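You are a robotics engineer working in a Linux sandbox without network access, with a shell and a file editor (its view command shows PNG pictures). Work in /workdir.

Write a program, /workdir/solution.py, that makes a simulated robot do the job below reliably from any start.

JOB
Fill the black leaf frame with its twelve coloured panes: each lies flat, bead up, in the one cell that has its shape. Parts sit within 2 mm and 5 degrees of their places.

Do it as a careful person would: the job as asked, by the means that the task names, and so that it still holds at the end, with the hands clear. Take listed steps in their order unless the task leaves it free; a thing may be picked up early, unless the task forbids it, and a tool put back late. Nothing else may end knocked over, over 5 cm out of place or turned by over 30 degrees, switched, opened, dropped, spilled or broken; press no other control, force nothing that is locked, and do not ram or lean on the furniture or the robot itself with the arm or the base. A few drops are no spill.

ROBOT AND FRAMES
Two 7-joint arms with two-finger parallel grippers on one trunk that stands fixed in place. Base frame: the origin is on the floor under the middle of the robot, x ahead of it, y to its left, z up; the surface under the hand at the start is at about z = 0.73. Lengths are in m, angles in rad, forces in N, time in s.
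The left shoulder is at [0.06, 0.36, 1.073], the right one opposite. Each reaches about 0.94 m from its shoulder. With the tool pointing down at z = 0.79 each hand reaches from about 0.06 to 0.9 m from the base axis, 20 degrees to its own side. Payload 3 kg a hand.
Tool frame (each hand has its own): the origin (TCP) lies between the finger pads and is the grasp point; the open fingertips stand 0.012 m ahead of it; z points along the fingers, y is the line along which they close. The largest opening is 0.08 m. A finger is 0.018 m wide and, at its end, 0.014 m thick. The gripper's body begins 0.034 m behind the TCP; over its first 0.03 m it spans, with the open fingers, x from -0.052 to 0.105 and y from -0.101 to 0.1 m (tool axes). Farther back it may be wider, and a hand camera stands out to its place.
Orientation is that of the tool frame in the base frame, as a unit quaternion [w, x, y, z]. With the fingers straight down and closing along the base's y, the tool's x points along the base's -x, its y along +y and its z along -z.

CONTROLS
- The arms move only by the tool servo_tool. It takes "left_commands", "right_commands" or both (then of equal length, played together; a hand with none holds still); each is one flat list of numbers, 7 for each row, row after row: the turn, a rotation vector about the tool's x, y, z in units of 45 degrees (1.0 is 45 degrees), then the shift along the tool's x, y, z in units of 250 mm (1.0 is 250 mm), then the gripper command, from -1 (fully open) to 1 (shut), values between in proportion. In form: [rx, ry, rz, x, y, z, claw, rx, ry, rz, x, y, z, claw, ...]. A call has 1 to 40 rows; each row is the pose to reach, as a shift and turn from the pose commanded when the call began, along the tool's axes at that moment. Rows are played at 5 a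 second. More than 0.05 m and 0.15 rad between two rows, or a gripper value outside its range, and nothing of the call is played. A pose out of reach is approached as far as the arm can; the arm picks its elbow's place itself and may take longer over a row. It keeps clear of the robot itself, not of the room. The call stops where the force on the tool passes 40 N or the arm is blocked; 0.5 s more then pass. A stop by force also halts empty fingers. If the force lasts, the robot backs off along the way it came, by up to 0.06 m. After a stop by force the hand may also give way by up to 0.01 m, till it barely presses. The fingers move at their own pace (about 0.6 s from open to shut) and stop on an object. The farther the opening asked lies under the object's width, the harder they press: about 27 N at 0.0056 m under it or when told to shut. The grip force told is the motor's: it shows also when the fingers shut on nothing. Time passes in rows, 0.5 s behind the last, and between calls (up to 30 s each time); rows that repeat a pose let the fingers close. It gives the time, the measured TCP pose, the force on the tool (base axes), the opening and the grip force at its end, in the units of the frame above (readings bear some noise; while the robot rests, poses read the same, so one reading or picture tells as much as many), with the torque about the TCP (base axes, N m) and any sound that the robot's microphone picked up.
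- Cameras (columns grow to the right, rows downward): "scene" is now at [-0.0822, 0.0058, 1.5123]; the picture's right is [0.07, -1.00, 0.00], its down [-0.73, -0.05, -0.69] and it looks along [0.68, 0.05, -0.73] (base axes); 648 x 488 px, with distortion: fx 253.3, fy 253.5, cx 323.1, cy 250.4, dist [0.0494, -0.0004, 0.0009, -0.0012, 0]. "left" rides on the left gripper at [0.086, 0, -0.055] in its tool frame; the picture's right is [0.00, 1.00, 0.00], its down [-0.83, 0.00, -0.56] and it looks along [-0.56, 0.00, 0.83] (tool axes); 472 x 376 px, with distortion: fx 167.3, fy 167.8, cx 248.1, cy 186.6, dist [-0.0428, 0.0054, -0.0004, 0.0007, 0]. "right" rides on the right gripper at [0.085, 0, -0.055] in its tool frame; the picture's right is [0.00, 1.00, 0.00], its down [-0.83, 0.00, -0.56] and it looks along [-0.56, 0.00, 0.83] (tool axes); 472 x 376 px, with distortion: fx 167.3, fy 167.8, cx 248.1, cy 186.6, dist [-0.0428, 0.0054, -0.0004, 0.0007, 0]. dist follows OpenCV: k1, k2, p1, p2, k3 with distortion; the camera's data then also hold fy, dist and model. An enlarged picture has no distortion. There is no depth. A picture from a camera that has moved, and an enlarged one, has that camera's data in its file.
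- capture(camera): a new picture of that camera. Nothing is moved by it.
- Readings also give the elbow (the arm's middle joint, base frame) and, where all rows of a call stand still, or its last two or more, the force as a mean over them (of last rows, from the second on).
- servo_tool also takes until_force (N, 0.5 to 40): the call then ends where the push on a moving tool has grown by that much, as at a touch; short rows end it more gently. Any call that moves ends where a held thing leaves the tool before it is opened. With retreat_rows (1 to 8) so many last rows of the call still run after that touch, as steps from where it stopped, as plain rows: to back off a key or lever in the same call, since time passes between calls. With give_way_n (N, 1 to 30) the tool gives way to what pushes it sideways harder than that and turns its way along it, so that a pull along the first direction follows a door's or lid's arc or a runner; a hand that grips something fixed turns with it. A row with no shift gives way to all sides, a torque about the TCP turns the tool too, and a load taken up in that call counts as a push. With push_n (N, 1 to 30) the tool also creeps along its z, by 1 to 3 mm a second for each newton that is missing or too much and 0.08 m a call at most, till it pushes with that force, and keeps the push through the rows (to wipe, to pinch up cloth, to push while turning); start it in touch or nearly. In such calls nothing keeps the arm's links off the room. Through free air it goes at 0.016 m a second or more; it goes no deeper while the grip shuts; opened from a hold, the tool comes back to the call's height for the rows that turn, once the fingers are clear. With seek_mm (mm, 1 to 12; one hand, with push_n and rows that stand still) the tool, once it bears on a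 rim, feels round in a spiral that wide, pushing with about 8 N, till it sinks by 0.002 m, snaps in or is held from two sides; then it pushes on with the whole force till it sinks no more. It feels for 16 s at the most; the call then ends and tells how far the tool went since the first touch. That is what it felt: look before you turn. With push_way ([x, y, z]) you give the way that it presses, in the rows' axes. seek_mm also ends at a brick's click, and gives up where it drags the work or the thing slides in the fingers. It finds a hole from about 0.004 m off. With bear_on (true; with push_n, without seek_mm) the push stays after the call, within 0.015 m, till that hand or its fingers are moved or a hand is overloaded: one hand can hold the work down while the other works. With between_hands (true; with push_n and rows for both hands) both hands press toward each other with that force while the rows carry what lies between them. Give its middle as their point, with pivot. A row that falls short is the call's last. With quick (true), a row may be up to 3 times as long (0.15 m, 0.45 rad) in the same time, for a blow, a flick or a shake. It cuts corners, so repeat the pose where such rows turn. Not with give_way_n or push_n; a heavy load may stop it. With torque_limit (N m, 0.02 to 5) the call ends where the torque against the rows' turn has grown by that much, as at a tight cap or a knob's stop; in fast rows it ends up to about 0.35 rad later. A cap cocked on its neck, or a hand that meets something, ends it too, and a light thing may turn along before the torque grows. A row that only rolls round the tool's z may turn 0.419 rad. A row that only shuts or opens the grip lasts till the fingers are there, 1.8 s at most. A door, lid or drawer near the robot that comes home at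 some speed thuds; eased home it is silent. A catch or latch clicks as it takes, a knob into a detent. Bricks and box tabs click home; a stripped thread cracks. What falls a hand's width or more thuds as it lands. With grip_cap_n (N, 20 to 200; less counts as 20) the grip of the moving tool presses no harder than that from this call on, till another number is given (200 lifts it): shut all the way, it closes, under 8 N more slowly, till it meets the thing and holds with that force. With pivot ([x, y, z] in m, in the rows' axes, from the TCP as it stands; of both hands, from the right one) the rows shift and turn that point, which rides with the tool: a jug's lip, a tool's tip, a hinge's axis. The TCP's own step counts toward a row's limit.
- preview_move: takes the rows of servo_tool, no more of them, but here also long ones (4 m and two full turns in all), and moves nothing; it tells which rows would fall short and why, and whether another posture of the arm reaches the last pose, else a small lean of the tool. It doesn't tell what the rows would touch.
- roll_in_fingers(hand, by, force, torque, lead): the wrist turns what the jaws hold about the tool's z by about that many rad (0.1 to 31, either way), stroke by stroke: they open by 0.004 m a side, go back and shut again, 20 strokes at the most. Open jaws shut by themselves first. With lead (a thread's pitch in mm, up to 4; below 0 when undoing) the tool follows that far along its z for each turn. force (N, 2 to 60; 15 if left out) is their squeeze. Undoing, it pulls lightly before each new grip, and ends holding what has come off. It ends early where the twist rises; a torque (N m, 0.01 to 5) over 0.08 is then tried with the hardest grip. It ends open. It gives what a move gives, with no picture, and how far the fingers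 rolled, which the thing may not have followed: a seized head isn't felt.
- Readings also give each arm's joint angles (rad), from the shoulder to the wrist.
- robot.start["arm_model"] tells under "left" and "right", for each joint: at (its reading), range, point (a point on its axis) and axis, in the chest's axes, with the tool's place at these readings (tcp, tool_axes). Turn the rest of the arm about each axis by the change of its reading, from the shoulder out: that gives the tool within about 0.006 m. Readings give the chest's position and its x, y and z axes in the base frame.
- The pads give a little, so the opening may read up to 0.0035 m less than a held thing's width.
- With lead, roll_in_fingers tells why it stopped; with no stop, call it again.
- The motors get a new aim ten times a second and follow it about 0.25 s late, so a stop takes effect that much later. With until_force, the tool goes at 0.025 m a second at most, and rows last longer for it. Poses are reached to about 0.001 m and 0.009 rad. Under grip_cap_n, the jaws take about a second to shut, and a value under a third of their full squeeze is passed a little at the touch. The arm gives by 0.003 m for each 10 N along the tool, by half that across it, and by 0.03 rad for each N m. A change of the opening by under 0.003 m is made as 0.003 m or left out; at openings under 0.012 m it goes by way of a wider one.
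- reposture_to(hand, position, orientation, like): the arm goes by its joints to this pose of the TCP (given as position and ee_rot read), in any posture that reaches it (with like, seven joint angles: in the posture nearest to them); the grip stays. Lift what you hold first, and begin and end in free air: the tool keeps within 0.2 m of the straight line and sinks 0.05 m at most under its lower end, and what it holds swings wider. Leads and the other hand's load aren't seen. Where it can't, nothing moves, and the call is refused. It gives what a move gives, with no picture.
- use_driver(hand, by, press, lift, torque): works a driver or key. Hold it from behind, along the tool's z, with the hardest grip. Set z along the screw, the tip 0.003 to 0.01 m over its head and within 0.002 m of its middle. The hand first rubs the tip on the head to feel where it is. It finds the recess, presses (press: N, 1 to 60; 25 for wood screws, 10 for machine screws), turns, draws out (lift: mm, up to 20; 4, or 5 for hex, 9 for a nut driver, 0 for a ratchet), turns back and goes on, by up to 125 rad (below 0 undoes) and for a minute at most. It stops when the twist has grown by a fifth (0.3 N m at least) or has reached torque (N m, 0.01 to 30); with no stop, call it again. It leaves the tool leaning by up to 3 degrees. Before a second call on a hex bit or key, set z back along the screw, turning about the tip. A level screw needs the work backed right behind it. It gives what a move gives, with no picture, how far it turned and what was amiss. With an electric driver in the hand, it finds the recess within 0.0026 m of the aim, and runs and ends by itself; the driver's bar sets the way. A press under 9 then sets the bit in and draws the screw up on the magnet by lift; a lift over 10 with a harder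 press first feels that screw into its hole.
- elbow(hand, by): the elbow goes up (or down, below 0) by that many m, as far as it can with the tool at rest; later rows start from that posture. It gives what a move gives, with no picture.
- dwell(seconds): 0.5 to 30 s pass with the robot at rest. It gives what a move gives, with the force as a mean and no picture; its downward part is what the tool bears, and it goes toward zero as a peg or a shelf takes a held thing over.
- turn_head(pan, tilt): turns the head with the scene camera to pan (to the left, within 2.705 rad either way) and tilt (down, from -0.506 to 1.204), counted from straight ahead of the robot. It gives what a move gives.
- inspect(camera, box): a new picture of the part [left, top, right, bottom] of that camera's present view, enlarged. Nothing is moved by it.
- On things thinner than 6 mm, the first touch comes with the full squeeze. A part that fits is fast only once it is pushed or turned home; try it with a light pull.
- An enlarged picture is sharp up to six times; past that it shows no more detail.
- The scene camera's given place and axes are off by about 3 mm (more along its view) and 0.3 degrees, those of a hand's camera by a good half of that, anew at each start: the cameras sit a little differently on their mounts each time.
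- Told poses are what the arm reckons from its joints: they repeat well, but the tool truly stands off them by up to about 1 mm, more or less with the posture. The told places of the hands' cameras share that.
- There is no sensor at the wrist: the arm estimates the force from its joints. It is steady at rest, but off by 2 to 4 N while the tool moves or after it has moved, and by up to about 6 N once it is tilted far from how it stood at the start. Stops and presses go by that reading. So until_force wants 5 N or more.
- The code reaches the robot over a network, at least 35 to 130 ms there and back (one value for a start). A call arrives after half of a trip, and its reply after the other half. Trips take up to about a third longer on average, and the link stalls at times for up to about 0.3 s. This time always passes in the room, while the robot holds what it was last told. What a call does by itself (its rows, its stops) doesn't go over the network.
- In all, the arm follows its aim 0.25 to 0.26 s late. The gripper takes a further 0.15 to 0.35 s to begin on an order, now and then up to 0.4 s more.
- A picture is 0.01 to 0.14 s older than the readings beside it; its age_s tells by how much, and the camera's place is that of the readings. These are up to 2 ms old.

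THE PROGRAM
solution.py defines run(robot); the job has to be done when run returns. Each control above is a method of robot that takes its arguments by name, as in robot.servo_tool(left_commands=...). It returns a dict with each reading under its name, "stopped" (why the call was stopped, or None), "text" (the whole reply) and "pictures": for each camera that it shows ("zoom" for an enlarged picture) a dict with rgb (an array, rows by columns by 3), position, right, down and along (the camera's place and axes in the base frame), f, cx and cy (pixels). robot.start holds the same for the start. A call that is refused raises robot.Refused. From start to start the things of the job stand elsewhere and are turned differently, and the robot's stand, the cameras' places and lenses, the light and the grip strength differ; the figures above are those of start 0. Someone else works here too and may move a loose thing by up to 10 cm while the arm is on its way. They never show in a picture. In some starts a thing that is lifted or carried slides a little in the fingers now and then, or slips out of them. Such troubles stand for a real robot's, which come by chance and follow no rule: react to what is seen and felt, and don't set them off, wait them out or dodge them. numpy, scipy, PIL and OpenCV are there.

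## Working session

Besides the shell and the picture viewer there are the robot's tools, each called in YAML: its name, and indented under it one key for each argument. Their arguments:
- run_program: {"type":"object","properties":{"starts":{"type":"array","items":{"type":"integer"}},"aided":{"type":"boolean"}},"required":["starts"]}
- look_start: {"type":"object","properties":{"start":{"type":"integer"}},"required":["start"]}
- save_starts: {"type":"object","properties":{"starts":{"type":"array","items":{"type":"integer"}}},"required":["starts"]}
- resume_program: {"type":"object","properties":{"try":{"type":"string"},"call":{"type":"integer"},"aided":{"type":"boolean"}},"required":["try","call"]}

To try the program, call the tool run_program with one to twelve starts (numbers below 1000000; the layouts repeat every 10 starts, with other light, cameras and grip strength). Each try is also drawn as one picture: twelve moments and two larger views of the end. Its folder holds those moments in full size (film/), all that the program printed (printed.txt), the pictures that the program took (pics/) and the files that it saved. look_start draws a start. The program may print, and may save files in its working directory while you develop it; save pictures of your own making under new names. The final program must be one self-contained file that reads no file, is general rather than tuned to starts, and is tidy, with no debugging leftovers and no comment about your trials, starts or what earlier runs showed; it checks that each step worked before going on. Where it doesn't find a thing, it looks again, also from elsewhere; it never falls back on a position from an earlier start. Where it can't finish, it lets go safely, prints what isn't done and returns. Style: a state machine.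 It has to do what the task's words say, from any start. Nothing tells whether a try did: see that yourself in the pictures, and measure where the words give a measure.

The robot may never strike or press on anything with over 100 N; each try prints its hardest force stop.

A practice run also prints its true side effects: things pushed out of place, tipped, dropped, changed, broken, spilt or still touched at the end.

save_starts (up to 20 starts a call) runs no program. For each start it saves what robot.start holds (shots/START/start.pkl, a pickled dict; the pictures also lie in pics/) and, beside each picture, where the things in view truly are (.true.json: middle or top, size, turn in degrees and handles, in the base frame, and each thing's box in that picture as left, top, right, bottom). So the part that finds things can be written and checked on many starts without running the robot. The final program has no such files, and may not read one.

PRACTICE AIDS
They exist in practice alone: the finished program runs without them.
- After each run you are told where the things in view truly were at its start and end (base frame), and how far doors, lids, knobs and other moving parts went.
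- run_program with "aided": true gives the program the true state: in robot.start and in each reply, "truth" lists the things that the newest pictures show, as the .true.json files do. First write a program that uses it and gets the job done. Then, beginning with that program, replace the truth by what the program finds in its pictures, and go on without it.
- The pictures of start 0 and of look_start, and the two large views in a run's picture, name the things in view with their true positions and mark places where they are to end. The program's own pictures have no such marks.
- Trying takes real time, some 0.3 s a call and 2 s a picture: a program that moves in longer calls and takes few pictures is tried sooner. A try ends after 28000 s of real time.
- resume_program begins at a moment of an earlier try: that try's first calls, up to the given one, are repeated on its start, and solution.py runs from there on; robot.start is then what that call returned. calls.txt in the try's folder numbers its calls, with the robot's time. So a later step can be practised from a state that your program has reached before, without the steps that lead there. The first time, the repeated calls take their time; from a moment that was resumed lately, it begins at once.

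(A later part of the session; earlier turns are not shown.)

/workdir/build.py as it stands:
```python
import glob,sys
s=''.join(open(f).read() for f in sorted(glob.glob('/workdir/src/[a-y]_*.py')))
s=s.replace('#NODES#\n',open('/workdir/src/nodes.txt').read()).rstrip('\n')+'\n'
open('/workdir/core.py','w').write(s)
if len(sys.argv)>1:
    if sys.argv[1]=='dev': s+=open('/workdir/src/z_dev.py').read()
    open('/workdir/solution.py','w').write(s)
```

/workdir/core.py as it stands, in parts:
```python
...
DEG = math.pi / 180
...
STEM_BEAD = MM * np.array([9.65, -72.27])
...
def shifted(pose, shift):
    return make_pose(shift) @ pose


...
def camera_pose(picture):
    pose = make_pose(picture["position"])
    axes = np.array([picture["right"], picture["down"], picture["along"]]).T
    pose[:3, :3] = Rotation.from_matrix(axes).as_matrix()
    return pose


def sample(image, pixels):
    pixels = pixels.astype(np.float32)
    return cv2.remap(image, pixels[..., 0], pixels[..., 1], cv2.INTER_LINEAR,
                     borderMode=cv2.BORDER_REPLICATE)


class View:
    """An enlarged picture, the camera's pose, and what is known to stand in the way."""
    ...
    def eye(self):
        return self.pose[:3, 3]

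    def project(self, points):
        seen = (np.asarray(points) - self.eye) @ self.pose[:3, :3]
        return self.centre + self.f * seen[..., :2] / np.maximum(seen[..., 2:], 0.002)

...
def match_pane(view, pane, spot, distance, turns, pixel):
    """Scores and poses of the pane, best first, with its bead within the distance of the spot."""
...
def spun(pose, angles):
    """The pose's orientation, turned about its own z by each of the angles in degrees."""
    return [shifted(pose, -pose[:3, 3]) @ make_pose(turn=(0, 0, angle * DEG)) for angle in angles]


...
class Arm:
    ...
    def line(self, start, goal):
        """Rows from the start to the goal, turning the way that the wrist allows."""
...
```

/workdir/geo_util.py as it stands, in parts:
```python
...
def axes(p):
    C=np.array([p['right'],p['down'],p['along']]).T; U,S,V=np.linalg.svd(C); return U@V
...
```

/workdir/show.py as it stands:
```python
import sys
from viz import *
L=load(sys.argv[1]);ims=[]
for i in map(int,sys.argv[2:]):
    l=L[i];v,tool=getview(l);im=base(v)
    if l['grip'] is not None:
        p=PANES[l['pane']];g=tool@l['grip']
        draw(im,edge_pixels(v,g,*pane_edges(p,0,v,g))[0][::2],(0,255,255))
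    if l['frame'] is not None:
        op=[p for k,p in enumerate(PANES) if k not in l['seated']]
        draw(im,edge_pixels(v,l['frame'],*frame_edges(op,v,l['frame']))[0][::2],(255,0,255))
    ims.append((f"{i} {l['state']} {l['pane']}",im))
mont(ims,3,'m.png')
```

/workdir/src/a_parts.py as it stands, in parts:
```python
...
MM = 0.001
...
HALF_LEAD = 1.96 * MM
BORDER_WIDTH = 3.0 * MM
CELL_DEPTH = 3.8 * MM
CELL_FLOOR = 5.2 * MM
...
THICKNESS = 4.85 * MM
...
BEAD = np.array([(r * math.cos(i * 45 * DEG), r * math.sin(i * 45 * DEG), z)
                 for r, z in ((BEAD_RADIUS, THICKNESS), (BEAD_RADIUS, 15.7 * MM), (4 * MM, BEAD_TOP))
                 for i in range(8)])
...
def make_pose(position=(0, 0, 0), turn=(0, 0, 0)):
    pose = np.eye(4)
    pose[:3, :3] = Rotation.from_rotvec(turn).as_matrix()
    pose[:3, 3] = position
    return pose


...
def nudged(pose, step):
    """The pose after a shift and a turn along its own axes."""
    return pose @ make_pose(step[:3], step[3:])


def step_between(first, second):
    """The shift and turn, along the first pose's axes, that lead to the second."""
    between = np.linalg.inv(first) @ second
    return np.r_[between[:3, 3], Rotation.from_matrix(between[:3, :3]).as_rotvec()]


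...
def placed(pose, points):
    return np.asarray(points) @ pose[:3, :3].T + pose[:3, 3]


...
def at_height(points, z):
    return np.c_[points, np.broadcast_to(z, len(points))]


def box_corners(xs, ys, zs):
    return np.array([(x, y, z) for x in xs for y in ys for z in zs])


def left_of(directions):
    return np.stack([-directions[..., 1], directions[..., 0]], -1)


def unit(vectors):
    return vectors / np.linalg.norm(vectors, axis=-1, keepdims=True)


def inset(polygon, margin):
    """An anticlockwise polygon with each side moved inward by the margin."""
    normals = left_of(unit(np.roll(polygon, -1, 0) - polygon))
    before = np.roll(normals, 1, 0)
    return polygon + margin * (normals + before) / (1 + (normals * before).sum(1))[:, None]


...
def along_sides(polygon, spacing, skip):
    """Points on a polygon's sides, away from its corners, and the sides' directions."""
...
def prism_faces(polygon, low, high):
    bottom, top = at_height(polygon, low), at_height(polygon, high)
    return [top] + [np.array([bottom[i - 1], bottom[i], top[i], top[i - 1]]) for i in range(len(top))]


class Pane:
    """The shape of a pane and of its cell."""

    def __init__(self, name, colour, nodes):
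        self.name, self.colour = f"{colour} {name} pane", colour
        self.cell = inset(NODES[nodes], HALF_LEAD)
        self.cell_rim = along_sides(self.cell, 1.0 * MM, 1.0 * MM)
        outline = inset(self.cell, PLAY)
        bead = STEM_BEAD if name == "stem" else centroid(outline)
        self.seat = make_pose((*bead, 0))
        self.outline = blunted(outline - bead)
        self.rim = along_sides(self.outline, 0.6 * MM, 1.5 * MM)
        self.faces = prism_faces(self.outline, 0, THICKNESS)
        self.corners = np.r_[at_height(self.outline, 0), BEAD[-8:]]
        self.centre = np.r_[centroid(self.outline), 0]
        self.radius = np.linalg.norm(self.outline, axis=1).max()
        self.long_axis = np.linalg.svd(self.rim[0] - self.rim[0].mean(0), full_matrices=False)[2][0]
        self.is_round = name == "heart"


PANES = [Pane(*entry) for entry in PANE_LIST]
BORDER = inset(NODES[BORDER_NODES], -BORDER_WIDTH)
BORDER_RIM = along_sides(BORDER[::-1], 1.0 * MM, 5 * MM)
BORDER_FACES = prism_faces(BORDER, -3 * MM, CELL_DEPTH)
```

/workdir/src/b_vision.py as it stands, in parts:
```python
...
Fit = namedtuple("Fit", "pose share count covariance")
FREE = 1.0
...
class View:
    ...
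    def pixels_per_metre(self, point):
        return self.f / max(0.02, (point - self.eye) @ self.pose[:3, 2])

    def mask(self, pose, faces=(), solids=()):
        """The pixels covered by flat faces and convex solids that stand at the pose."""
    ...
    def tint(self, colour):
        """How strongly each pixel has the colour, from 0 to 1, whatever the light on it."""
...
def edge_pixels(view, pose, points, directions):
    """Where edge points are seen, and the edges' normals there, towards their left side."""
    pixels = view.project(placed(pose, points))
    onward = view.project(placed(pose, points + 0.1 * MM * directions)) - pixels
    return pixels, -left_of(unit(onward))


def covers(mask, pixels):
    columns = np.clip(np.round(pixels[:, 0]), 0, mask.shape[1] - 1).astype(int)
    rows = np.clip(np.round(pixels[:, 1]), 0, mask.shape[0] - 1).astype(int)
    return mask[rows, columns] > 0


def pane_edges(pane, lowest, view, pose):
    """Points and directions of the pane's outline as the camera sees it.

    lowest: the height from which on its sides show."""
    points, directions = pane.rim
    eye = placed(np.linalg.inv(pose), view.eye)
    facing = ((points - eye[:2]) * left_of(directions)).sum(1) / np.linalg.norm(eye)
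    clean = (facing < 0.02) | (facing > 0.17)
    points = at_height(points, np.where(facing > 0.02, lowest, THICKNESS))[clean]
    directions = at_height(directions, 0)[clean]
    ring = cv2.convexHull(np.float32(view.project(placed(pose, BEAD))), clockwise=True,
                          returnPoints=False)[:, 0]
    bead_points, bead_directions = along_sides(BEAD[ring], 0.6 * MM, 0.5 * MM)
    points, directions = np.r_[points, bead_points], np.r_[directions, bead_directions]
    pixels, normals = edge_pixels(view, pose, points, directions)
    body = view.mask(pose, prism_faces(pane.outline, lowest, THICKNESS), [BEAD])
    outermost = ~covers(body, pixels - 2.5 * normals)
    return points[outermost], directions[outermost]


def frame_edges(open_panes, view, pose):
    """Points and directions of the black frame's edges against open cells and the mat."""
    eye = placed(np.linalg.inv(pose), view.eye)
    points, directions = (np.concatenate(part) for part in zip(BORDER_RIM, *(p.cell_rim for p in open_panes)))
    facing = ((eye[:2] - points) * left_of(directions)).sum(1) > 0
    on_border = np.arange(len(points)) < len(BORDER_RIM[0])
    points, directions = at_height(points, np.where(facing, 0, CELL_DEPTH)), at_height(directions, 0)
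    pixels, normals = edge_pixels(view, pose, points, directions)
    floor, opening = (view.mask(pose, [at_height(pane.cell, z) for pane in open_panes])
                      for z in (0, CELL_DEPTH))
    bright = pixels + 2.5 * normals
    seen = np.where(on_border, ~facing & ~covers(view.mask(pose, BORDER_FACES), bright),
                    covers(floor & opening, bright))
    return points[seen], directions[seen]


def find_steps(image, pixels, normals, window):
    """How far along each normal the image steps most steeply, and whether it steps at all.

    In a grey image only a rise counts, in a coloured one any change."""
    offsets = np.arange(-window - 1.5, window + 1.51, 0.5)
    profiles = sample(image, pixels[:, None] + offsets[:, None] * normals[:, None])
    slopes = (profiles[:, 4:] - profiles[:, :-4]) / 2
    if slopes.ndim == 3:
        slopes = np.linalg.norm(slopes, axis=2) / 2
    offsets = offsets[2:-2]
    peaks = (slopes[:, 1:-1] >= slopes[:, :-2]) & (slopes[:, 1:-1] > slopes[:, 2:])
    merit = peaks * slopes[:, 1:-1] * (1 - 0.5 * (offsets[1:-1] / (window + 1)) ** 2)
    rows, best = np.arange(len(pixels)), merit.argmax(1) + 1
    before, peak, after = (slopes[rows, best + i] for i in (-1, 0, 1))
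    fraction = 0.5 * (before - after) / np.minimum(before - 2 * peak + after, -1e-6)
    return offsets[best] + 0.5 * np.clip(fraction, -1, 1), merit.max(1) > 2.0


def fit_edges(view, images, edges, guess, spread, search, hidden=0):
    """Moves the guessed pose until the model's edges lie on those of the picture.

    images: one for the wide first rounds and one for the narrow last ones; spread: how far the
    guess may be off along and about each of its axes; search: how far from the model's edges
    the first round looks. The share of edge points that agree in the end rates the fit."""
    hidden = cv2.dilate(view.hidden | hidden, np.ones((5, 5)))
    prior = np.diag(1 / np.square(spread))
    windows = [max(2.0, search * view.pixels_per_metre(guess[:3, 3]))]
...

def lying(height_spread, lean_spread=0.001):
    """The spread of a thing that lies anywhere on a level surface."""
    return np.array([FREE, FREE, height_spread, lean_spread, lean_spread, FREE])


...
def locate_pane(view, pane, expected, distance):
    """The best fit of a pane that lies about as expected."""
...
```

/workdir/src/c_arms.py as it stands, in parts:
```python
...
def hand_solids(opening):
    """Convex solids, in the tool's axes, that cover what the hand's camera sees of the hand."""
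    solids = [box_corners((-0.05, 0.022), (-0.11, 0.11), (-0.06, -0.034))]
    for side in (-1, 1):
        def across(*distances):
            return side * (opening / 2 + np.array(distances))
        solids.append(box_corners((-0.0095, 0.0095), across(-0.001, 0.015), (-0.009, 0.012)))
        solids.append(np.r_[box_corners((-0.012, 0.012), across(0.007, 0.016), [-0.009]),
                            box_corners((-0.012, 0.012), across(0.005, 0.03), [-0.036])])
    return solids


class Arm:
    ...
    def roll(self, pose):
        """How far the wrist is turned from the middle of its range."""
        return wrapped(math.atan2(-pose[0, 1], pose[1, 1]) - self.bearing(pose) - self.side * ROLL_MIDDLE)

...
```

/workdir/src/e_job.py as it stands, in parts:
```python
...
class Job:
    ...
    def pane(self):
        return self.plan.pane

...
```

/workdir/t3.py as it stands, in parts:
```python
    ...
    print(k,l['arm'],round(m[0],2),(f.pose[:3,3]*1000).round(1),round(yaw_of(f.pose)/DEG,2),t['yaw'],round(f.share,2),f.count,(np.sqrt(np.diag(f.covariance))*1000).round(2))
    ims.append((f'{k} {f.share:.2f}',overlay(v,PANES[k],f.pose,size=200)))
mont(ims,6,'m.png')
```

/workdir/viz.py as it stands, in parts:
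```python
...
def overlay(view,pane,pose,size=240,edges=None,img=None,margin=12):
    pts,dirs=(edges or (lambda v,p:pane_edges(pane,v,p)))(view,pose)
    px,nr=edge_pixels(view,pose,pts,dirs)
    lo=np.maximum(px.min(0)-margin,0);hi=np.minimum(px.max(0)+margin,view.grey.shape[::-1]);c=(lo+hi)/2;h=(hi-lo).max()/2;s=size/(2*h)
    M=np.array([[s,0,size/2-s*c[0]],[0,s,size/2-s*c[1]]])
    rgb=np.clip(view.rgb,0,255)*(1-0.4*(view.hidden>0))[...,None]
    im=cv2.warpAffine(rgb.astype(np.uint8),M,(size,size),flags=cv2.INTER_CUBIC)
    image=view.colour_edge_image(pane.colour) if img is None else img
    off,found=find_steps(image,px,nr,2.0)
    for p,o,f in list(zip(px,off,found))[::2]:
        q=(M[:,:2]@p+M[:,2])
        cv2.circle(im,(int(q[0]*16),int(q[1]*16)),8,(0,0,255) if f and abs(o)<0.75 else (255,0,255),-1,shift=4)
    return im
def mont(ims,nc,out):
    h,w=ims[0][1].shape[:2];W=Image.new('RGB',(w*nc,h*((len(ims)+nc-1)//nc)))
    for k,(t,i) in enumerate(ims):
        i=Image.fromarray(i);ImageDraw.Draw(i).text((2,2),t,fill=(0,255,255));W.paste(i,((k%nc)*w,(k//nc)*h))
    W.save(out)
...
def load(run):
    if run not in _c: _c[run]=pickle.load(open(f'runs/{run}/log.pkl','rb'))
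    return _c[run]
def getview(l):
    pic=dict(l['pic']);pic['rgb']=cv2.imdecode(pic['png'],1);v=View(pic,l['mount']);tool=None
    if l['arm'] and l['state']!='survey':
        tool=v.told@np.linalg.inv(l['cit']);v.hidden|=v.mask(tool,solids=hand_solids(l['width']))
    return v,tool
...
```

View /workdir/m.png

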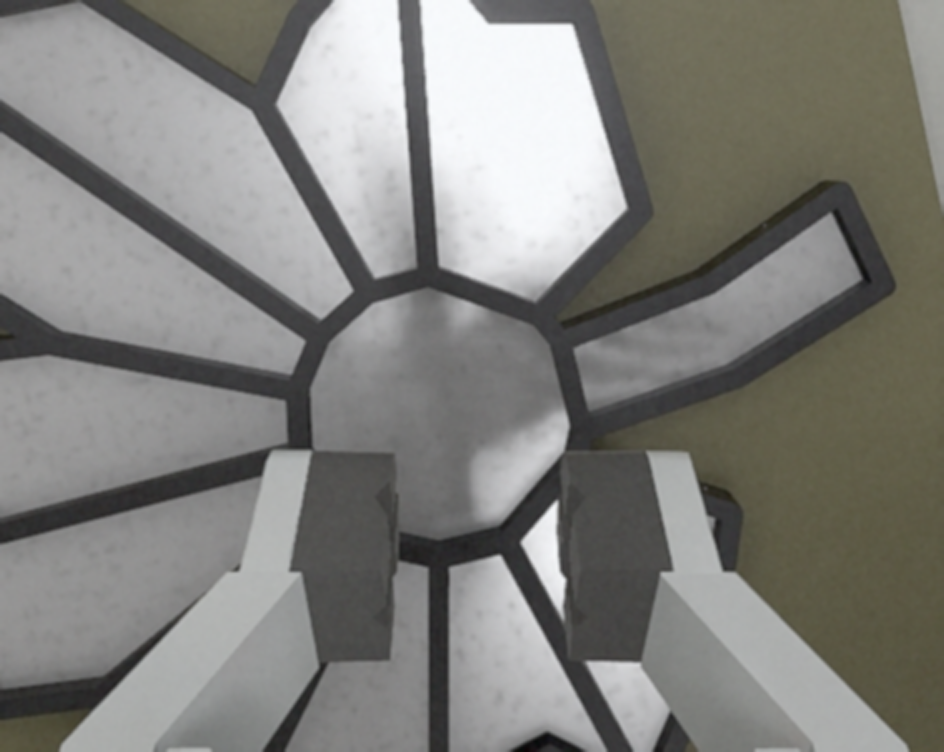

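```bash
cd /workdir && cat > t5.py <<'EOF'
from viz import *
np.set_printoptions(suppress=True,precision=2,linewidth=150)
L=load('008_start0')
for i in range(2,40):
    l=L[i];v,tool=getview(l)
    if i%3==0: print(i,l['state'],l['arm'],step_between(l['aim'],tool)*1000)
ims=[]
il=[i for i,l in enumerate(L) if l['arm']=='left' and l['state']=='calibrate']
for i in (4,il[2]):
    l=L[i];v,tool=getview(l);print(i,l['width'])
    # image laid on the tool plane x=+9mm: columns y, rows -z
    ys=np.arange(-45,45,.1)*MM;zs=np.arange(16,-40,-.1)*MM
    P=np.stack([np.full((len(zs),len(ys)),9*MM),*np.meshgrid(ys,zs)],-1)
    im=np.clip(255*(sample(v.rgb,v.project(placed(tool,P)))/255)**0.6,0,255).astype(np.uint8)
    for y in range(-40,41,10): cv2.line(im,((y+45)*10,0),((y+45)*10,600),(255,0,0),1)
    for z in (12,0,-10,-20,-30): cv2.line(im,(0,(16-z)*10),(900,(16-z)*10),(0,0,255),1)
    ims.append((l['arm'],cv2.resize(im,None,fx=.75,fy=.75,interpolation=cv2.INTER_AREA)))
mont(ims,2,'m.png')
EOF
python t5.py
```

```text
3 calibrate right [ 1.99 -0.65 -0.3  -0.05  0.95  1.16]
6 approach right [ 1.78  2.3   0.22  1.61  0.83 -0.98]
9 align right [ 0.77  0.35 -0.22 -0.95 -0.29 -1.44]
12 align right [ 0.69  0.69 -0.08 -1.47  0.4   0.54]
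15 check right [ 0.49  0.22 -0.08  0.72  1.3   1.73]
18 align right [ 1.04 -0.42  0.51 -0.14  2.07  3.64]
21 align right [-0.13 -0.22 -0.3  -0.67  3.46  1.77]
24 align right [ 1.76  2.63 -0.31  2.94  0.12  8.48]
27 approach right [ 1.1  -0.46 -0.24  2.59  1.41  4.06]
30 approach right [ 2.51 -0.26 -0.54 -5.05  0.29 -1.13]
33 approach right [ 2.52 -0.3  -1.38 -3.39  0.53 -0.63]
36 approach right [ 2.45 -0.25 -0.18 -0.88  2.71  0.56]
39 approach right [ 2.27 -0.76 -0.61  0.79  4.62  5.97]
4 0.0202
106 0.0202
```

View /workdir/m.png

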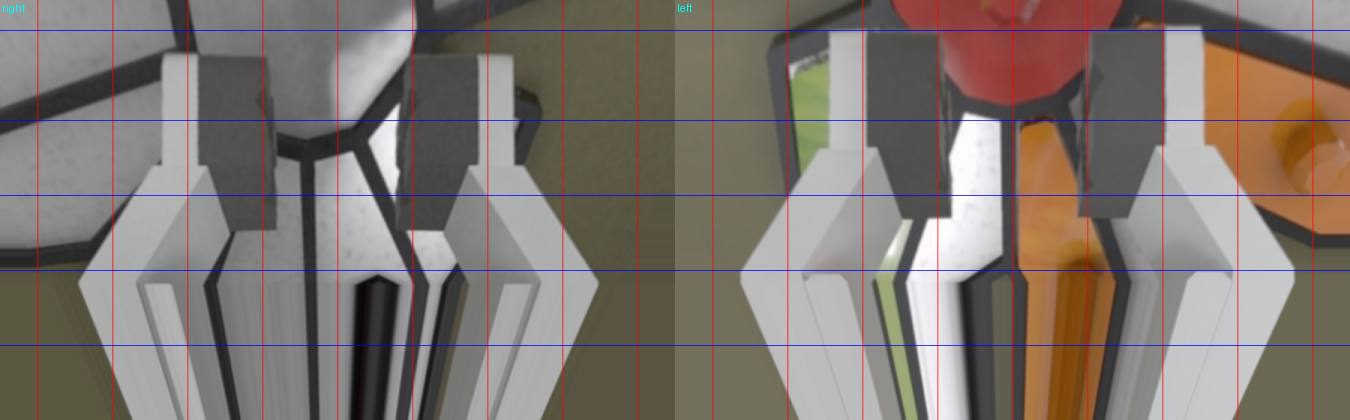

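```bash
cd /workdir && cat > t6.py <<'EOF'
from viz import *
np.set_printoptions(suppress=True,precision=2,linewidth=150)
s=pickle.load(open('shots/0/start.pkl','rb'))
for n in('left','right'):
    w,x,y,z=s[n+'_ee_rot'];T=make_pose(s[n+'_position'],Rotation.from_quat((x,y,z,w)).as_rotvec())
    print(n,(np.linalg.inv(T)@camera_pose(s['pictures'][n]))[:3,3]*1000)
L,T=pickle.load(open('runs/004_start2/geo.pkl','rb'))
s=pickle.load(open('shots/2/start.pkl','rb'))
for n in('left','right'):
    w,x,y,z=s[n+'_ee_rot'];T=make_pose(s[n+'_position'],Rotation.from_quat((x,y,z,w)).as_rotvec())
    print('start2',n,(np.linalg.inv(T)@camera_pose(s['pictures'][n]))[:3,3]*1000)
    r=[]
    for l in L:
        if l['arm']!=n: continue
        w,x,y,z=l['q'];T=make_pose(l['p'],Rotation.from_quat((x,y,z,w)).as_rotvec())
        r.append((np.linalg.inv(T)@camera_pose(l['pic']))[:3,3]*1000)
    print(np.mean(r,0),np.std(r,0))
L=load('008_start0');print(L[7]['cit'][:3,3]*1000)
for i in range(2,8):
    l=L[i];v,tool=getview(l);print(i,(np.linalg.inv(l['aim'])@v.told)[:3,3]*1000,(tool[:3,3]-l['aim'][:3,3])*1000,np.linalg.inv(tool[:3,:3])@(v.told[:3,2]))
EOF
python t6.py; sed -n 12,22p runs/008_start0/calls.txt | cut -c1-200
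```

```text
left [ 84.39  -0.6  -54.37]
right [ 84.1  -1.2 -54.4]
start2 left [ 86.8    0.77 -54.1 ]
[ 85.99   0.01 -54.5 ] [0.9  0.79 0.31]
start2 right [ 85.7   1.  -54.3]
[ 84.52   0.25 -54.45] [0.26 0.99 0.19]
[ 84.1  -1.2 -54.4]
2 [ 83.99  -1.16 -53.88] [ 0.29  0.22 -0.54] [-0.56  0.    0.83]
3 [ 86.04  -1.75 -54.78] [ 0.15 -2.09  0.3 ] [-0.56  0.    0.83]
4 [ 85.85  -1.39 -54.57] [-0.39 -1.61  0.91] [-0.56  0.    0.83]
5 [ 86.59   1.19 -54.18] [ 2.65 -1.83  0.15] [-0.56  0.    0.83]
6 [ 85.84   1.11 -54.25] [ 1.24 -2.63 -0.22] [-0.56  0.    0.83]
7 [ 86.08   0.41 -54.11] [ 1.15 -2.42 -0.3 ] [-0.56  0.    0.83]
12 37.5 s servo_tool
13 37.5 s inspect
14 37.9 s preview_move
15 40.0 s servo_tool
16 40.0 s inspect
17 42.2 s servo_tool
18 43.7 s servo_tool
19 44.9 s servo_tool
20 47.2 s servo_tool
21 47.3 s inspect
22 49.1 s servo_tool
```

```bash
cd /workdir && cat > t7.py <<'EOF'
from viz import *
np.set_printoptions(suppress=True,precision=2,linewidth=150)
L,T=pickle.load(open('runs/004_start2/geo.pkl','rb'))
s=pickle.load(open('shots/2/start.pkl','rb'))
for n in('left','right'):
    A=[];B=[];P=[]
    w,x,y,z=s[n+'_ee_rot'];Rc=Rotation.from_quat((x,y,z,w)).as_matrix().T@camera_pose(s['pictures'][n])[:3,:3]
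    for l in L:
        if l['arm']!=n or l['tag'].startswith('bead'): continue
        C=camera_pose(l['pic']);R=C[:3,:3]@Rc.T
        A.append(np.c_[R,np.eye(3)]);B.append(C[:3,3]-l['p']);P.append(l['p'])
    A=np.concatenate(A);B=np.concatenate(B);x=np.linalg.lstsq(A,B,rcond=None)[0]
    r=(B-A@x).reshape(-1,3)*1000
    print(n,x*1000,r.std(0),np.abs(r).max(0))
    print(np.c_[P,r][::3])
EOF
python t7.py
```

```text
left [ 85.95  -0.05 -54.82  -0.88   0.76  -0.58] [0.14 0.14 0.2 ] [0.36 0.49 0.47]
[[ 0.65  0.06  0.83 -0.19  0.01  0.24]
 [ 0.65  0.06  0.83 -0.18  0.11  0.25]
 [ 0.66  0.06  0.83  0.12  0.    0.1 ]
 [ 0.66  0.06  0.83  0.13 -0.    0.2 ]
 [ 0.66  0.07  0.83  0.15  0.09 -0.27]
 [ 0.62  0.07  0.81 -0.02  0.07 -0.07]
 [ 0.62  0.07  0.81 -0.03  0.06  0.03]
 [ 0.68  0.26  0.78 -0.12 -0.41  0.07]
 [ 0.83  0.26  0.78 -0.08  0.07 -0.1 ]
 [ 0.64  0.34  0.78 -0.14 -0.3  -0.19]
 [ 0.78  0.27  0.78  0.2  -0.04  0.18]
 [ 0.48  0.25  0.78  0.05 -0.23 -0.41]
 [ 0.45  0.12  0.78 -0.21 -0.49 -0.19]]
right [ 84.9   -0.19 -54.4   -0.6    0.98   0.03] [0.15 0.15 0.16] [0.36 0.42 0.4 ]
[[ 0.52 -0.22  0.78 -0.17 -0.08  0.1 ]
 [ 0.63 -0.21  0.78  0.05  0.04 -0.01]
 [ 0.77 -0.13  0.78  0.06  0.42 -0.36]
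 [ 0.62 -0.13  0.78 -0.36  0.01  0.06]
 [ 0.53 -0.13  0.78 -0.12 -0.16  0.2 ]
 [ 0.74 -0.21  0.78  0.14 -0.26 -0.05]]
```

```bash
cd /workdir
python - <<'EOF'
import re
def sub(f,a,b):
    s=open(f).read();assert s.count(a)==1,(f,a,s.count(a));open(f,'w').write(s.replace(a,b))
A,B,C='src/a_parts.py','src/b_vision.py','src/c_arms.py'
sub(A,'BORDER_WIDTH = 3.0 * MM\n','')
sub(A,'-BORDER_WIDTH','-HALF_LEAD')
sub(A,'along_sides(BORDER[::-1], 1.0 * MM, 5 * MM)','along_sides(BORDER[::-1], 1.0 * MM, 4 * MM)')
sub(C,"box_corners((-0.0095, 0.0095), across(-0.001, 0.015), (-0.009, 0.012))","box_corners((-0.009, 0.009), across(-0.002, 0.0145), (-0.007, 0.0097))")
sub(C,"across(0.007, 0.016), [-0.009])","across(0.005, 0.016), [-0.003])")
sub(C,"across(0.005, 0.03), [-0.036])","across(0.002, 0.035), [-0.036])")
EOF
python build.py; cat > t8.py <<'EOF'
from viz import *
L=load('008_start0')
print([(i,l['pane']) for i,l in enumerate(L) if l['state']=='align'][:150])
ims=[]
for i in (7,9,25,24):
    l=L[i];v,tool=getview(l)
    g=np.linalg.norm(np.stack(np.gradient(v.rgb,axis=(0,1)),-1).reshape(*v.grey.shape,-1),axis=2)/2
    print(i,np.percentile(g,[25,50,75]))
    ims.append((str(i),np.clip(255*(v.rgb/255)**0.5,0,255).astype(np.uint8)))
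    ims.append((str(i),cv2.cvtColor(np.clip(g*60,0,255).astype(np.uint8),cv2.COLOR_GRAY2RGB)))
mont([(t,cv2.resize(i,None,fx=.75,fy=.75,interpolation=cv2.INTER_AREA)) for t,i in ims],4,'m.png')
EOF
python t8.py
```

```text
[(7, 9), (8, 9), (9, 9), (12, 9), (13, 9), (14, 9), (17, 10), (18, 10), (19, 10), (20, 10), (21, 10), (24, 8), (25, 8), (28, 8), (31, 8), (34, 8), (37, 8), (40, 8), (43, 8), (46, 8), (49, 8), (52, 8), (55, 0), (56, 0), (57, 0), (60, 2), (61, 2), (62, 2), (63, 2), (67, 6), (68, 6), (71, 11), (72, 11), (73, 11), (74, 11), (75, 11), (76, 11), (77, 11), (78, 11), (79, 11), (80, 11), (81, 11), (82, 11), (83, 11), (84, 11), (85, 11), (86, 11), (87, 11), (88, 11), (89, 11), (90, 11), (91, 11), (92, 11), (93, 11), (94, 11), (95, 11), (96, 11), (99, 4), (100, 4), (101, 4), (102, 4), (109, 1), (110, 1), (111, 1), (112, 1), (113, 1), (117, 1), (120, 1), (123, 1), (126, 1), (129, 1), (132, 1), (135, 1), (139, 5), (143, 5), (148, 5), (152, 5), (156, 7), (159, 7), (162, 7), (165, 7), (168, 7), (171, 7), (174, 7), (177, 7), (180, 7), (183, 7), (188, 3), (191, 3), (194, 3), (197, 3), (200, 3), (203, 3), (206, 3), (209, 3), (212, 3)]
7 [0.53153251 0.81542191 1.32947871]
9 [0.5098635  0.77007595 1.21992728]
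25 [0.51561049 0.77735233 1.26981866]
24 [0.56089857 0.88382021 1.64800367]
```

View /workdir/m.png

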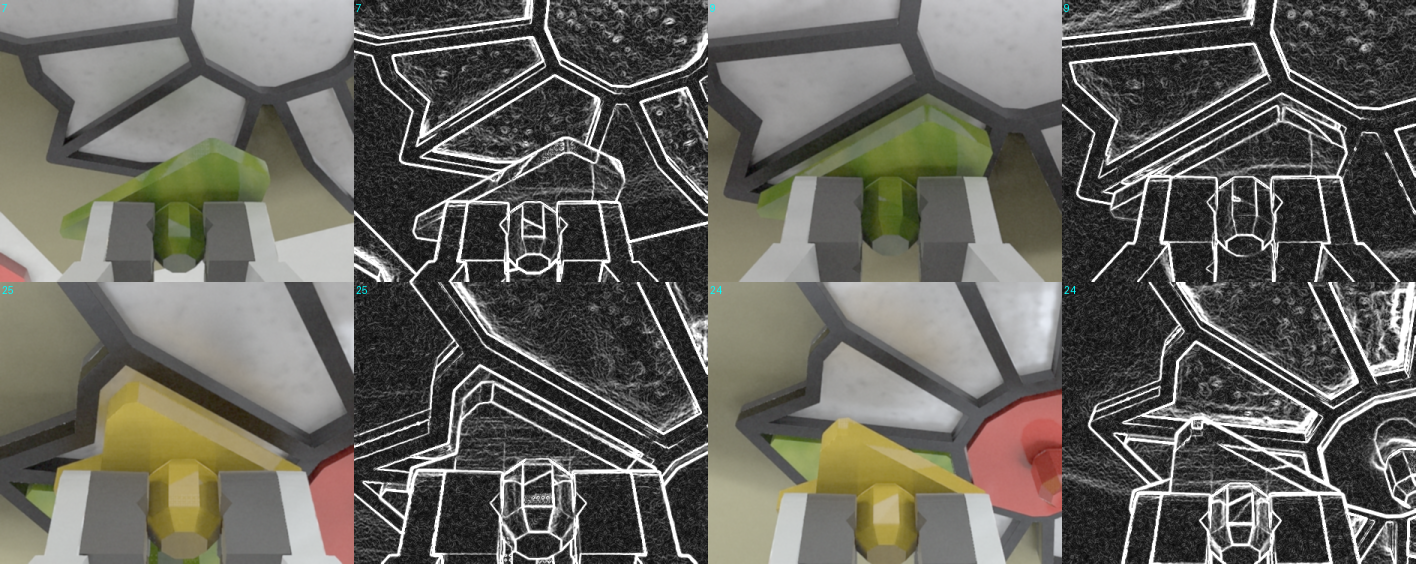

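```bash
cd /workdir && cat > ed.py <<'EOF'
def sub(f,a,b):
    f='/workdir/src/'+{'A':'a_parts.py','B':'b_vision.py','C':'c_arms.py','D':'d_plan.py','E':'e_job.py','Z':'z_dev.py'}[f]
    s=open(f).read();assert s.count(a)==1,(f,a,s.count(a));open(f,'w').write(s.replace(a,b))
def between(f,a,b,new):
    f='/workdir/src/'+{'A':'a_parts.py','B':'b_vision.py','C':'c_arms.py','D':'d_plan.py','E':'e_job.py','Z':'z_dev.py'}[f]
    s=open(f).read();assert s.count(a)==1,(f,a,s.count(a));i=s.index(a);j=s.index(b,i+1) if b else len(s);open(f,'w').write(s[:i]+new+s[j:])
EOF
python - <<'EOF'
from ed import *
between('A','class Pane:','    def __init__','''def ring_edges(rings):
    """Points on the level edges of a solid made of stacked anticlockwise rings.

    Returns the points, the edges' directions, and the normals of the faces above and below."""
    edges = []
    for level, ring in enumerate(rings):
        for side, (start, end) in enumerate(zip(ring, np.roll(ring, -1, 0))):
            direction, length = unit(end - start), np.linalg.norm(end - start)
            above = unit(np.cross(direction, rings[level + 1][side] - start)) if level + 1 < len(rings) else (0, 0, 1)
            below = unit(np.cross(direction, start - rings[level - 1][side])) if level else (0, 0, -1)
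            distances = np.arange(0.7 * MM, length - 0.7 * MM, 0.6 * MM)
            edges += [(start + distance * direction, direction, above, below) for distance in distances]
    return np.array(edges, float).transpose(1, 0, 2)


class Pane:
    """The shape of a pane and of its cell."""

''')
sub('A',"        self.corners =","        self.edges = ring_edges([at_height(self.outline, z) for z in (0, THICKNESS)])\n        self.corners =")
sub('A',"BORDER = inset(","BEAD_EDGES = ring_edges(BEAD.reshape(3, 8, 3))\nBORDER = inset(")
between('B','def pane_edges(','def frame_edges(','''def visible_edges(edges, eye):
    """The edges that face the eye, and which of them are outlines, with the solid on their left."""
    points, directions, above, below = edges
    sight = unit(eye - points)
    above, below = (above * sight).sum(1), (below * sight).sum(1)
    seen = (np.maximum(above, below) > 0.17) & ~((np.minimum(above, below) > 0.02) & (np.minimum(above, below) < 0.17))
    directions = directions * np.where(above > 0.02, 1, -1)[:, None]
    return points[seen], directions[seen], (np.minimum(above, below) <= 0.02)[seen]


def pane_edges(pane, lowest, view, pose):
    """The pane's edges as the camera sees them; its sides show from the lowest height up."""
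    eye = placed(np.linalg.inv(pose), view.eye)
    plate, bead = visible_edges(pane.edges, eye), visible_edges(BEAD_EDGES, eye)
    points, directions, outline = (np.concatenate(part) for part in zip(plate, bead))
    points[:, 2] = np.maximum(points[:, 2], lowest)
    on_bead = np.arange(len(points)) >= len(plate[0])
    pixels, normals = edge_pixels(view, pose, points, directions)
    bead_mask = view.mask(pose, solids=[BEAD])
    body_mask = view.mask(pose, prism_faces(pane.outline, lowest, THICKNESS))
    outside = pixels - 2.5 * normals
    outline &= ~covers(body_mask | bead_mask, outside)
    seen = on_bead | (outline | (points[:, 2] == THICKNESS)) & ~covers(bead_mask, pixels)
    return points[seen], directions[seen], outline[seen]


''')
between('B','def frame_edges(','def find_steps(','''def frame_edges(open_panes, view, pose):
    """The black frame's edges against the floors of open cells, the other panes and the mat."""
    eye = placed(np.linalg.inv(pose), view.eye)
    rims = [BORDER_RIM] + [pane.cell_rim for pane in PANES]
    points, directions = (np.concatenate(part) for part in zip(*rims))
    is_open = np.repeat([False] + [pane in open_panes for pane in PANES], [len(rim[0]) for rim in rims])
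    on_border = np.arange(len(points)) < len(BORDER_RIM[0])
    facing = ((eye[:2] - points) * left_of(directions)).sum(1) / np.linalg.norm(at_height(points, 0) - eye, axis=1)
    points, directions = at_height(points, np.where(facing > 0, 0, CELL_DEPTH)), at_height(directions, 0)
    pixels, normals = edge_pixels(view, pose, points, directions)
    floor, opening = (view.mask(pose, [at_height(pane.cell, z) for pane in open_panes]) for z in (0, CELL_DEPTH))
    bright = pixels + 2.5 * normals
    seen = np.select([on_border, is_open], [(facing < 0) & ~covers(view.mask(pose, BORDER_FACES), bright),
                                            covers(floor & opening, bright)], facing < -0.45)
    return points[seen], directions[seen], (on_border | is_open)[seen]


''')
between('B','def fit_edges(','def lying(','''def fit_edges(view, outline_image, edges, guess, spread, search, hidden=0):
    """Moves the guessed pose until the model's edges lie on those of the picture.

    Wide first rounds, which look as far as the search says, go by the thing's outline in an
    image in which it is bright; narrow last ones by all its edges. The spread is the guess's
    covariance. The share of the edges' points that agree in the end rates the fit."""
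    hidden = cv2.dilate(view.hidden | hidden, np.ones((5, 5)))
    prior = np.linalg.inv(spread)
    widest = search * view.pixels_per_metre(guess[:3, 3])
    wide = [window for window in widest * 0.62 ** np.array([0, 0, 1, 2, 3, 4, 5]) if window > 2.5]
    pose = guess
    for index, window in enumerate(wide + [3.0, 2.0, 2.0]):
        points, directions, outline = edges(view, pose)
        pixels, normals = edge_pixels(view, pose, points, directions)
        by_outline = index < len(wide) and outline_image is not None
        seen = ~covers(hidden, pixels) & (outline | (not by_outline))
        if seen.sum() < 20:
            return Fit(guess, 0.0, 0, spread)
        points, pixels, normals = points[seen], pixels[seen], normals[seen]
        offsets, found = find_steps(outline_image if by_outline else view.rgb, pixels, normals, window)
        goals = (pixels * normals).sum(1) + offsets
        noise = 0.12 * window * math.sqrt(len(points) / 25)
        for _ in range(3):
            camera = np.linalg.inv(view.pose) @ pose
            rays = placed(camera, points)
            misses = goals - (view.project(placed(pose, points)) * normals).sum(1)
            pull = np.c_[normals, -(normals * rays[:, :2]).sum(1) / rays[:, 2]] * view.f / rays[:, 2:]
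            pull = pull @ camera[:3, :3]
            slopes = np.c_[pull, np.cross(points, pull)]
            weights = found / (1 + (misses / (0.3 * window)) ** 2) ** 1.5 / noise ** 2
            information = slopes.T @ (slopes * weights[:, None]) + prior
            gradient = slopes.T @ (weights * misses) - prior @ step_between(guess, pose)
            pose = nudged(pose, np.linalg.solve(information, gradient))
    agreement = found * np.clip(1.4 - np.abs(misses), 0, 1)
    return Fit(pose, float(agreement.mean()), int(agreement.sum()), np.linalg.inv(information))


def fit_pane(view, pane, guess, spread, search, hidden=0, lowest=0.0, by_colour=True):
    image = 100 * view.tint(pane.colour) if by_colour else None
    return fit_edges(view, image, partial(pane_edges, pane, lowest), guess, spread, search, hidden)


def fit_frame(view, open_panes, guess, spread, search, hidden=0):
    return fit_edges(view, view.grey, partial(frame_edges, open_panes), guess, spread, search, hidden)


def spread_of(*deviations):
    """The covariance of a pose from its deviations along and about its axes."""
    return np.diag(np.square(deviations))


''')
sub('B','np.array([FREE, FREE, height_spread, lean_spread, lean_spread, FREE])','spread_of(FREE, FREE, height_spread, lean_spread, lean_spread, FREE)')
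sub('B','merit.max(1) > 2.0','merit.max(1) > 1.3')
EOF
python build.py; sed -i 's/pts,dirs=(edges or (lambda v,p:pane_edges(pane,v,p)))(view,pose)/pts,dirs,_=(edges or (lambda v,p:pane_edges(pane,0,v,p)))(view,pose)/; s/image=view.colour_edge_image(pane.colour) if img is None else img/image=view.rgb/' viz.py; sed -i 's/\*pane_edges(p,0,v,g))/*pane_edges(p,0,v,g)[:2])/; s/\*frame_edges(op,v,l\[.frame.\]))/*frame_edges(op,v,l["frame"])[:2])/' show.py
cat > t9.py <<'EOF'
from viz import *
np.set_printoptions(suppress=True,precision=2,linewidth=150)
L=load('008_start0');ims=[];seen=set();acc={}
for i,l in enumerate(L):
    if l['state']!='approach':continue
    k=l['pane'];p=PANES[k]
    v,tool=getview(l);f=locate_pane(v,p,l['loose'][k],.02)
    if f.share<.6: print(i,k,f.share);continue
    pts,d,o=pane_edges(p,0,v,f.pose);px,nr=edge_pixels(v,f.pose,pts,d);ok=~covers(cv2.dilate(v.hidden,np.ones((5,5))),px)
    off,fo=find_steps(v.rgb,px,nr,2.5)
    onb=np.linalg.norm(pts[:,:2],axis=1)<6.6*MM
    eye=placed(np.linalg.inv(f.pose),v.eye);near=(pts[:,:2]@eye[:2]>0)
    ppm=v.pixels_per_metre(f.pose[:3,3])/1000
    up=v.project(placed(f.pose,pts+[0,0,.0001]))-px;sg=np.sign((up*nr).sum(1))
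    for b,z,n,oo,x,s,g in zip(onb,pts[:,2],near,o,off,sg,ok&fo):
        if g: acc.setdefault((bool(b),round(z*1000,1),bool(n) if b else None,bool(oo)),[]).append(x*(1 if oo else s)/ppm)
    if k not in seen: seen.add(k);ims.append((f'{k} {f.share:.2f}',overlay(v,p,f.pose,size=330)))
for k in sorted(acc,key=str): print(k,len(acc[k]),np.percentile(acc[k],[25,50,75]))
mont(ims,4,'m.png')
EOF
python t9.py
```

```text
27 8 0.09356620920109991
115 1 0.4170757535424324
155 7 0.5733322927733451
(False, np.float64(0.0), None, True) 7025 [-0.05 -0.01  0.01]
(False, np.float64(4.9), None, False) 6397 [-0.01  0.01  0.04]
(False, np.float64(4.9), None, True) 6763 [-0.02 -0.    0.01]
(True, np.float64(15.7), False, False) 170 [-0.12 -0.04  0.02]
(True, np.float64(15.7), False, True) 146 [-0.    0.15  0.23]
(True, np.float64(15.7), True, False) 1188 [-0.09 -0.03  0.03]
(True, np.float64(15.7), True, True) 63 [0.21 0.25 0.29]
(True, np.float64(18.7), False, False) 176 [-0.1  -0.02  0.08]
(True, np.float64(18.7), False, True) 319 [0.06 0.1  0.16]
(True, np.float64(18.7), True, False) 522 [-0.09 -0.01  0.05]
(True, np.float64(4.9), True, False) 849 [-0.02  0.16  0.32]
```

View /workdir/m.png

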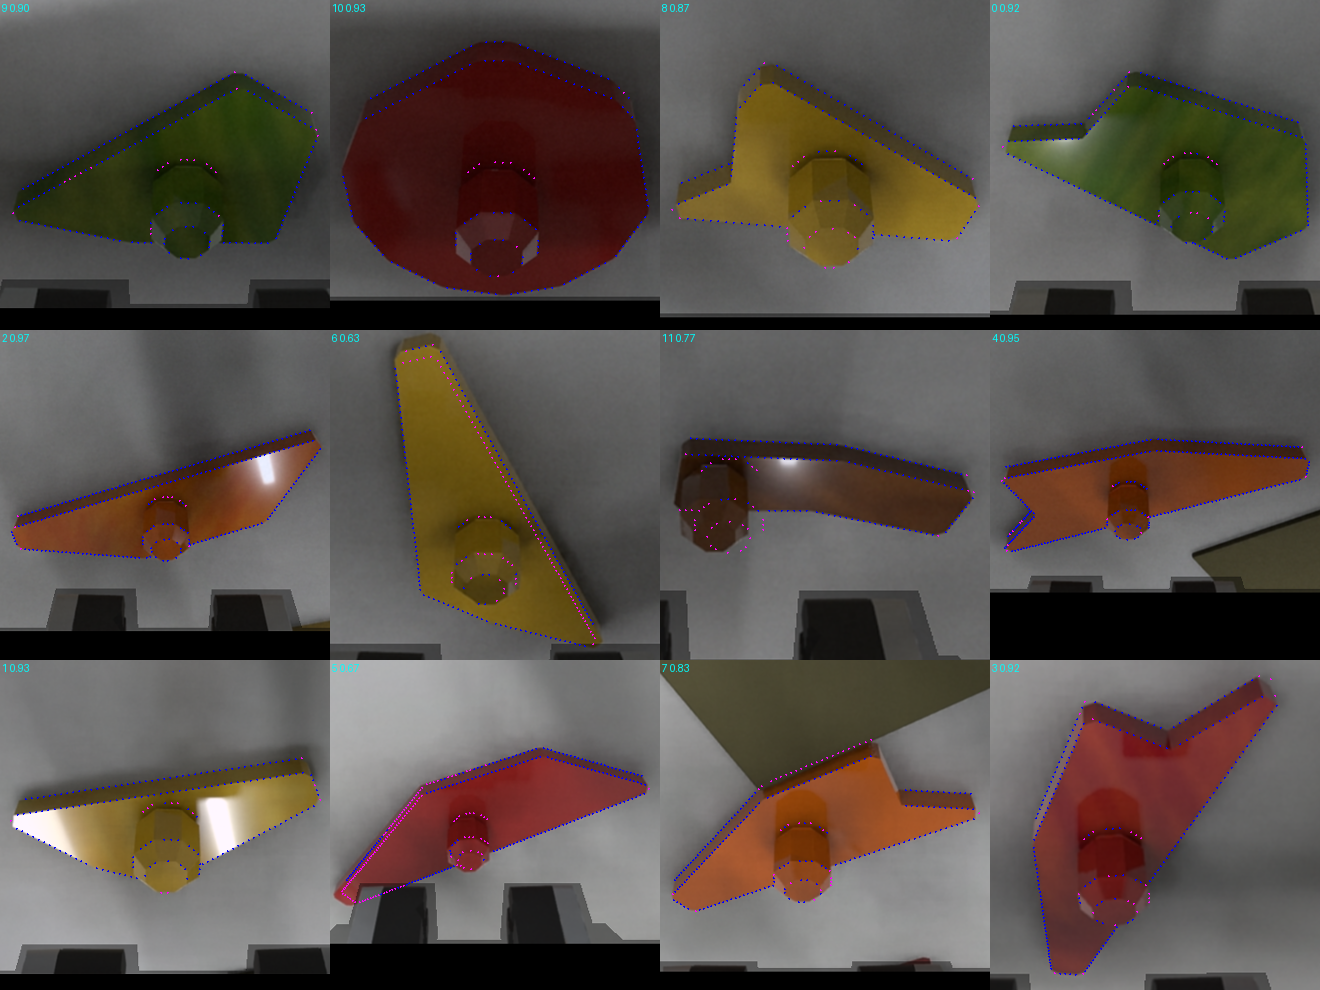

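```bash
cd /workdir && cat > t10.py <<'EOF'
from viz import *
import core
np.set_printoptions(suppress=True,precision=2,linewidth=150)
L=load('008_start0');V=[]
for i,l in enumerate(L):
    if l['state']=='approach' and l['pane']==11: V.append((getview(l)[0],l['loose'][11]))
L4,T=pickle.load(open('runs/004_start2/geo.pkl','rb'));t=[t for t in T if t['name']=='leaf pane'][11]
for l in L4:
    if l['tag']=='pane11': v=View(l['pic']);V.append((v,match_pane(v,PANES[11],np.r_[t['centre'][:2],.73],.04,spun(np.eye(4),[t['yaw']]),.001)[0][1]))
p=PANES[11]
for v,g in V:
    def plate(view,pose):
        a=pane_edges(p,0,view,pose);m=np.linalg.norm(a[0][:,:2],axis=1)>9*MM
        return [x[m] for x in a]
    fs=[fit_edges(v,im,plate,shifted(g,d),lying(.003,.01),.003) for im in (None,100*v.tint('brown')) for d in ([0,0,0],[.002,0,0],[-.002,0,0],[0,.002,0],[0,-.002,0])]
    f=max(fs,key=lambda f:f.share)
    def bead(view,pose):
        a=visible_edges(BEAD_EDGES,placed(np.linalg.inv(pose),view.eye));m=a[0][:,2]>.01
        return [x[m] for x in a]
    bs=[fit_edges(v,None,bead,nudged(f.pose,np.r_[x,y,0,0,0,0]*MM),spread_of(.003,.003,1e-5,1e-4,1e-4,.2),.0005) for x in range(-3,4) for y in range(-4,3)]
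    b=max(bs,key=lambda f:f.count)
    s=step_between(f.pose,b.pose);print(round(f.share,2),f.count,(f.pose[2,3]*1000).round(1),round(b.share,2),b.count,s[:2]*1000+STEM_BEAD*1000,s[5]/DEG)
EOF
python t10.py
```

```text
0.93 209 730.9 0.87 47 [ 10.44 -74.72] -1.1225755708825214
0.75 117 729.3 1.0 47 [ 10.27 -74.5 ] 0.17520214859236444
0.85 206 730.8 0.71 33 [ 10.36 -74.85] -0.3131357245270515
0.95 125 730.4 0.94 50 [ 10.7  -75.03] -2.7123679532891036
```

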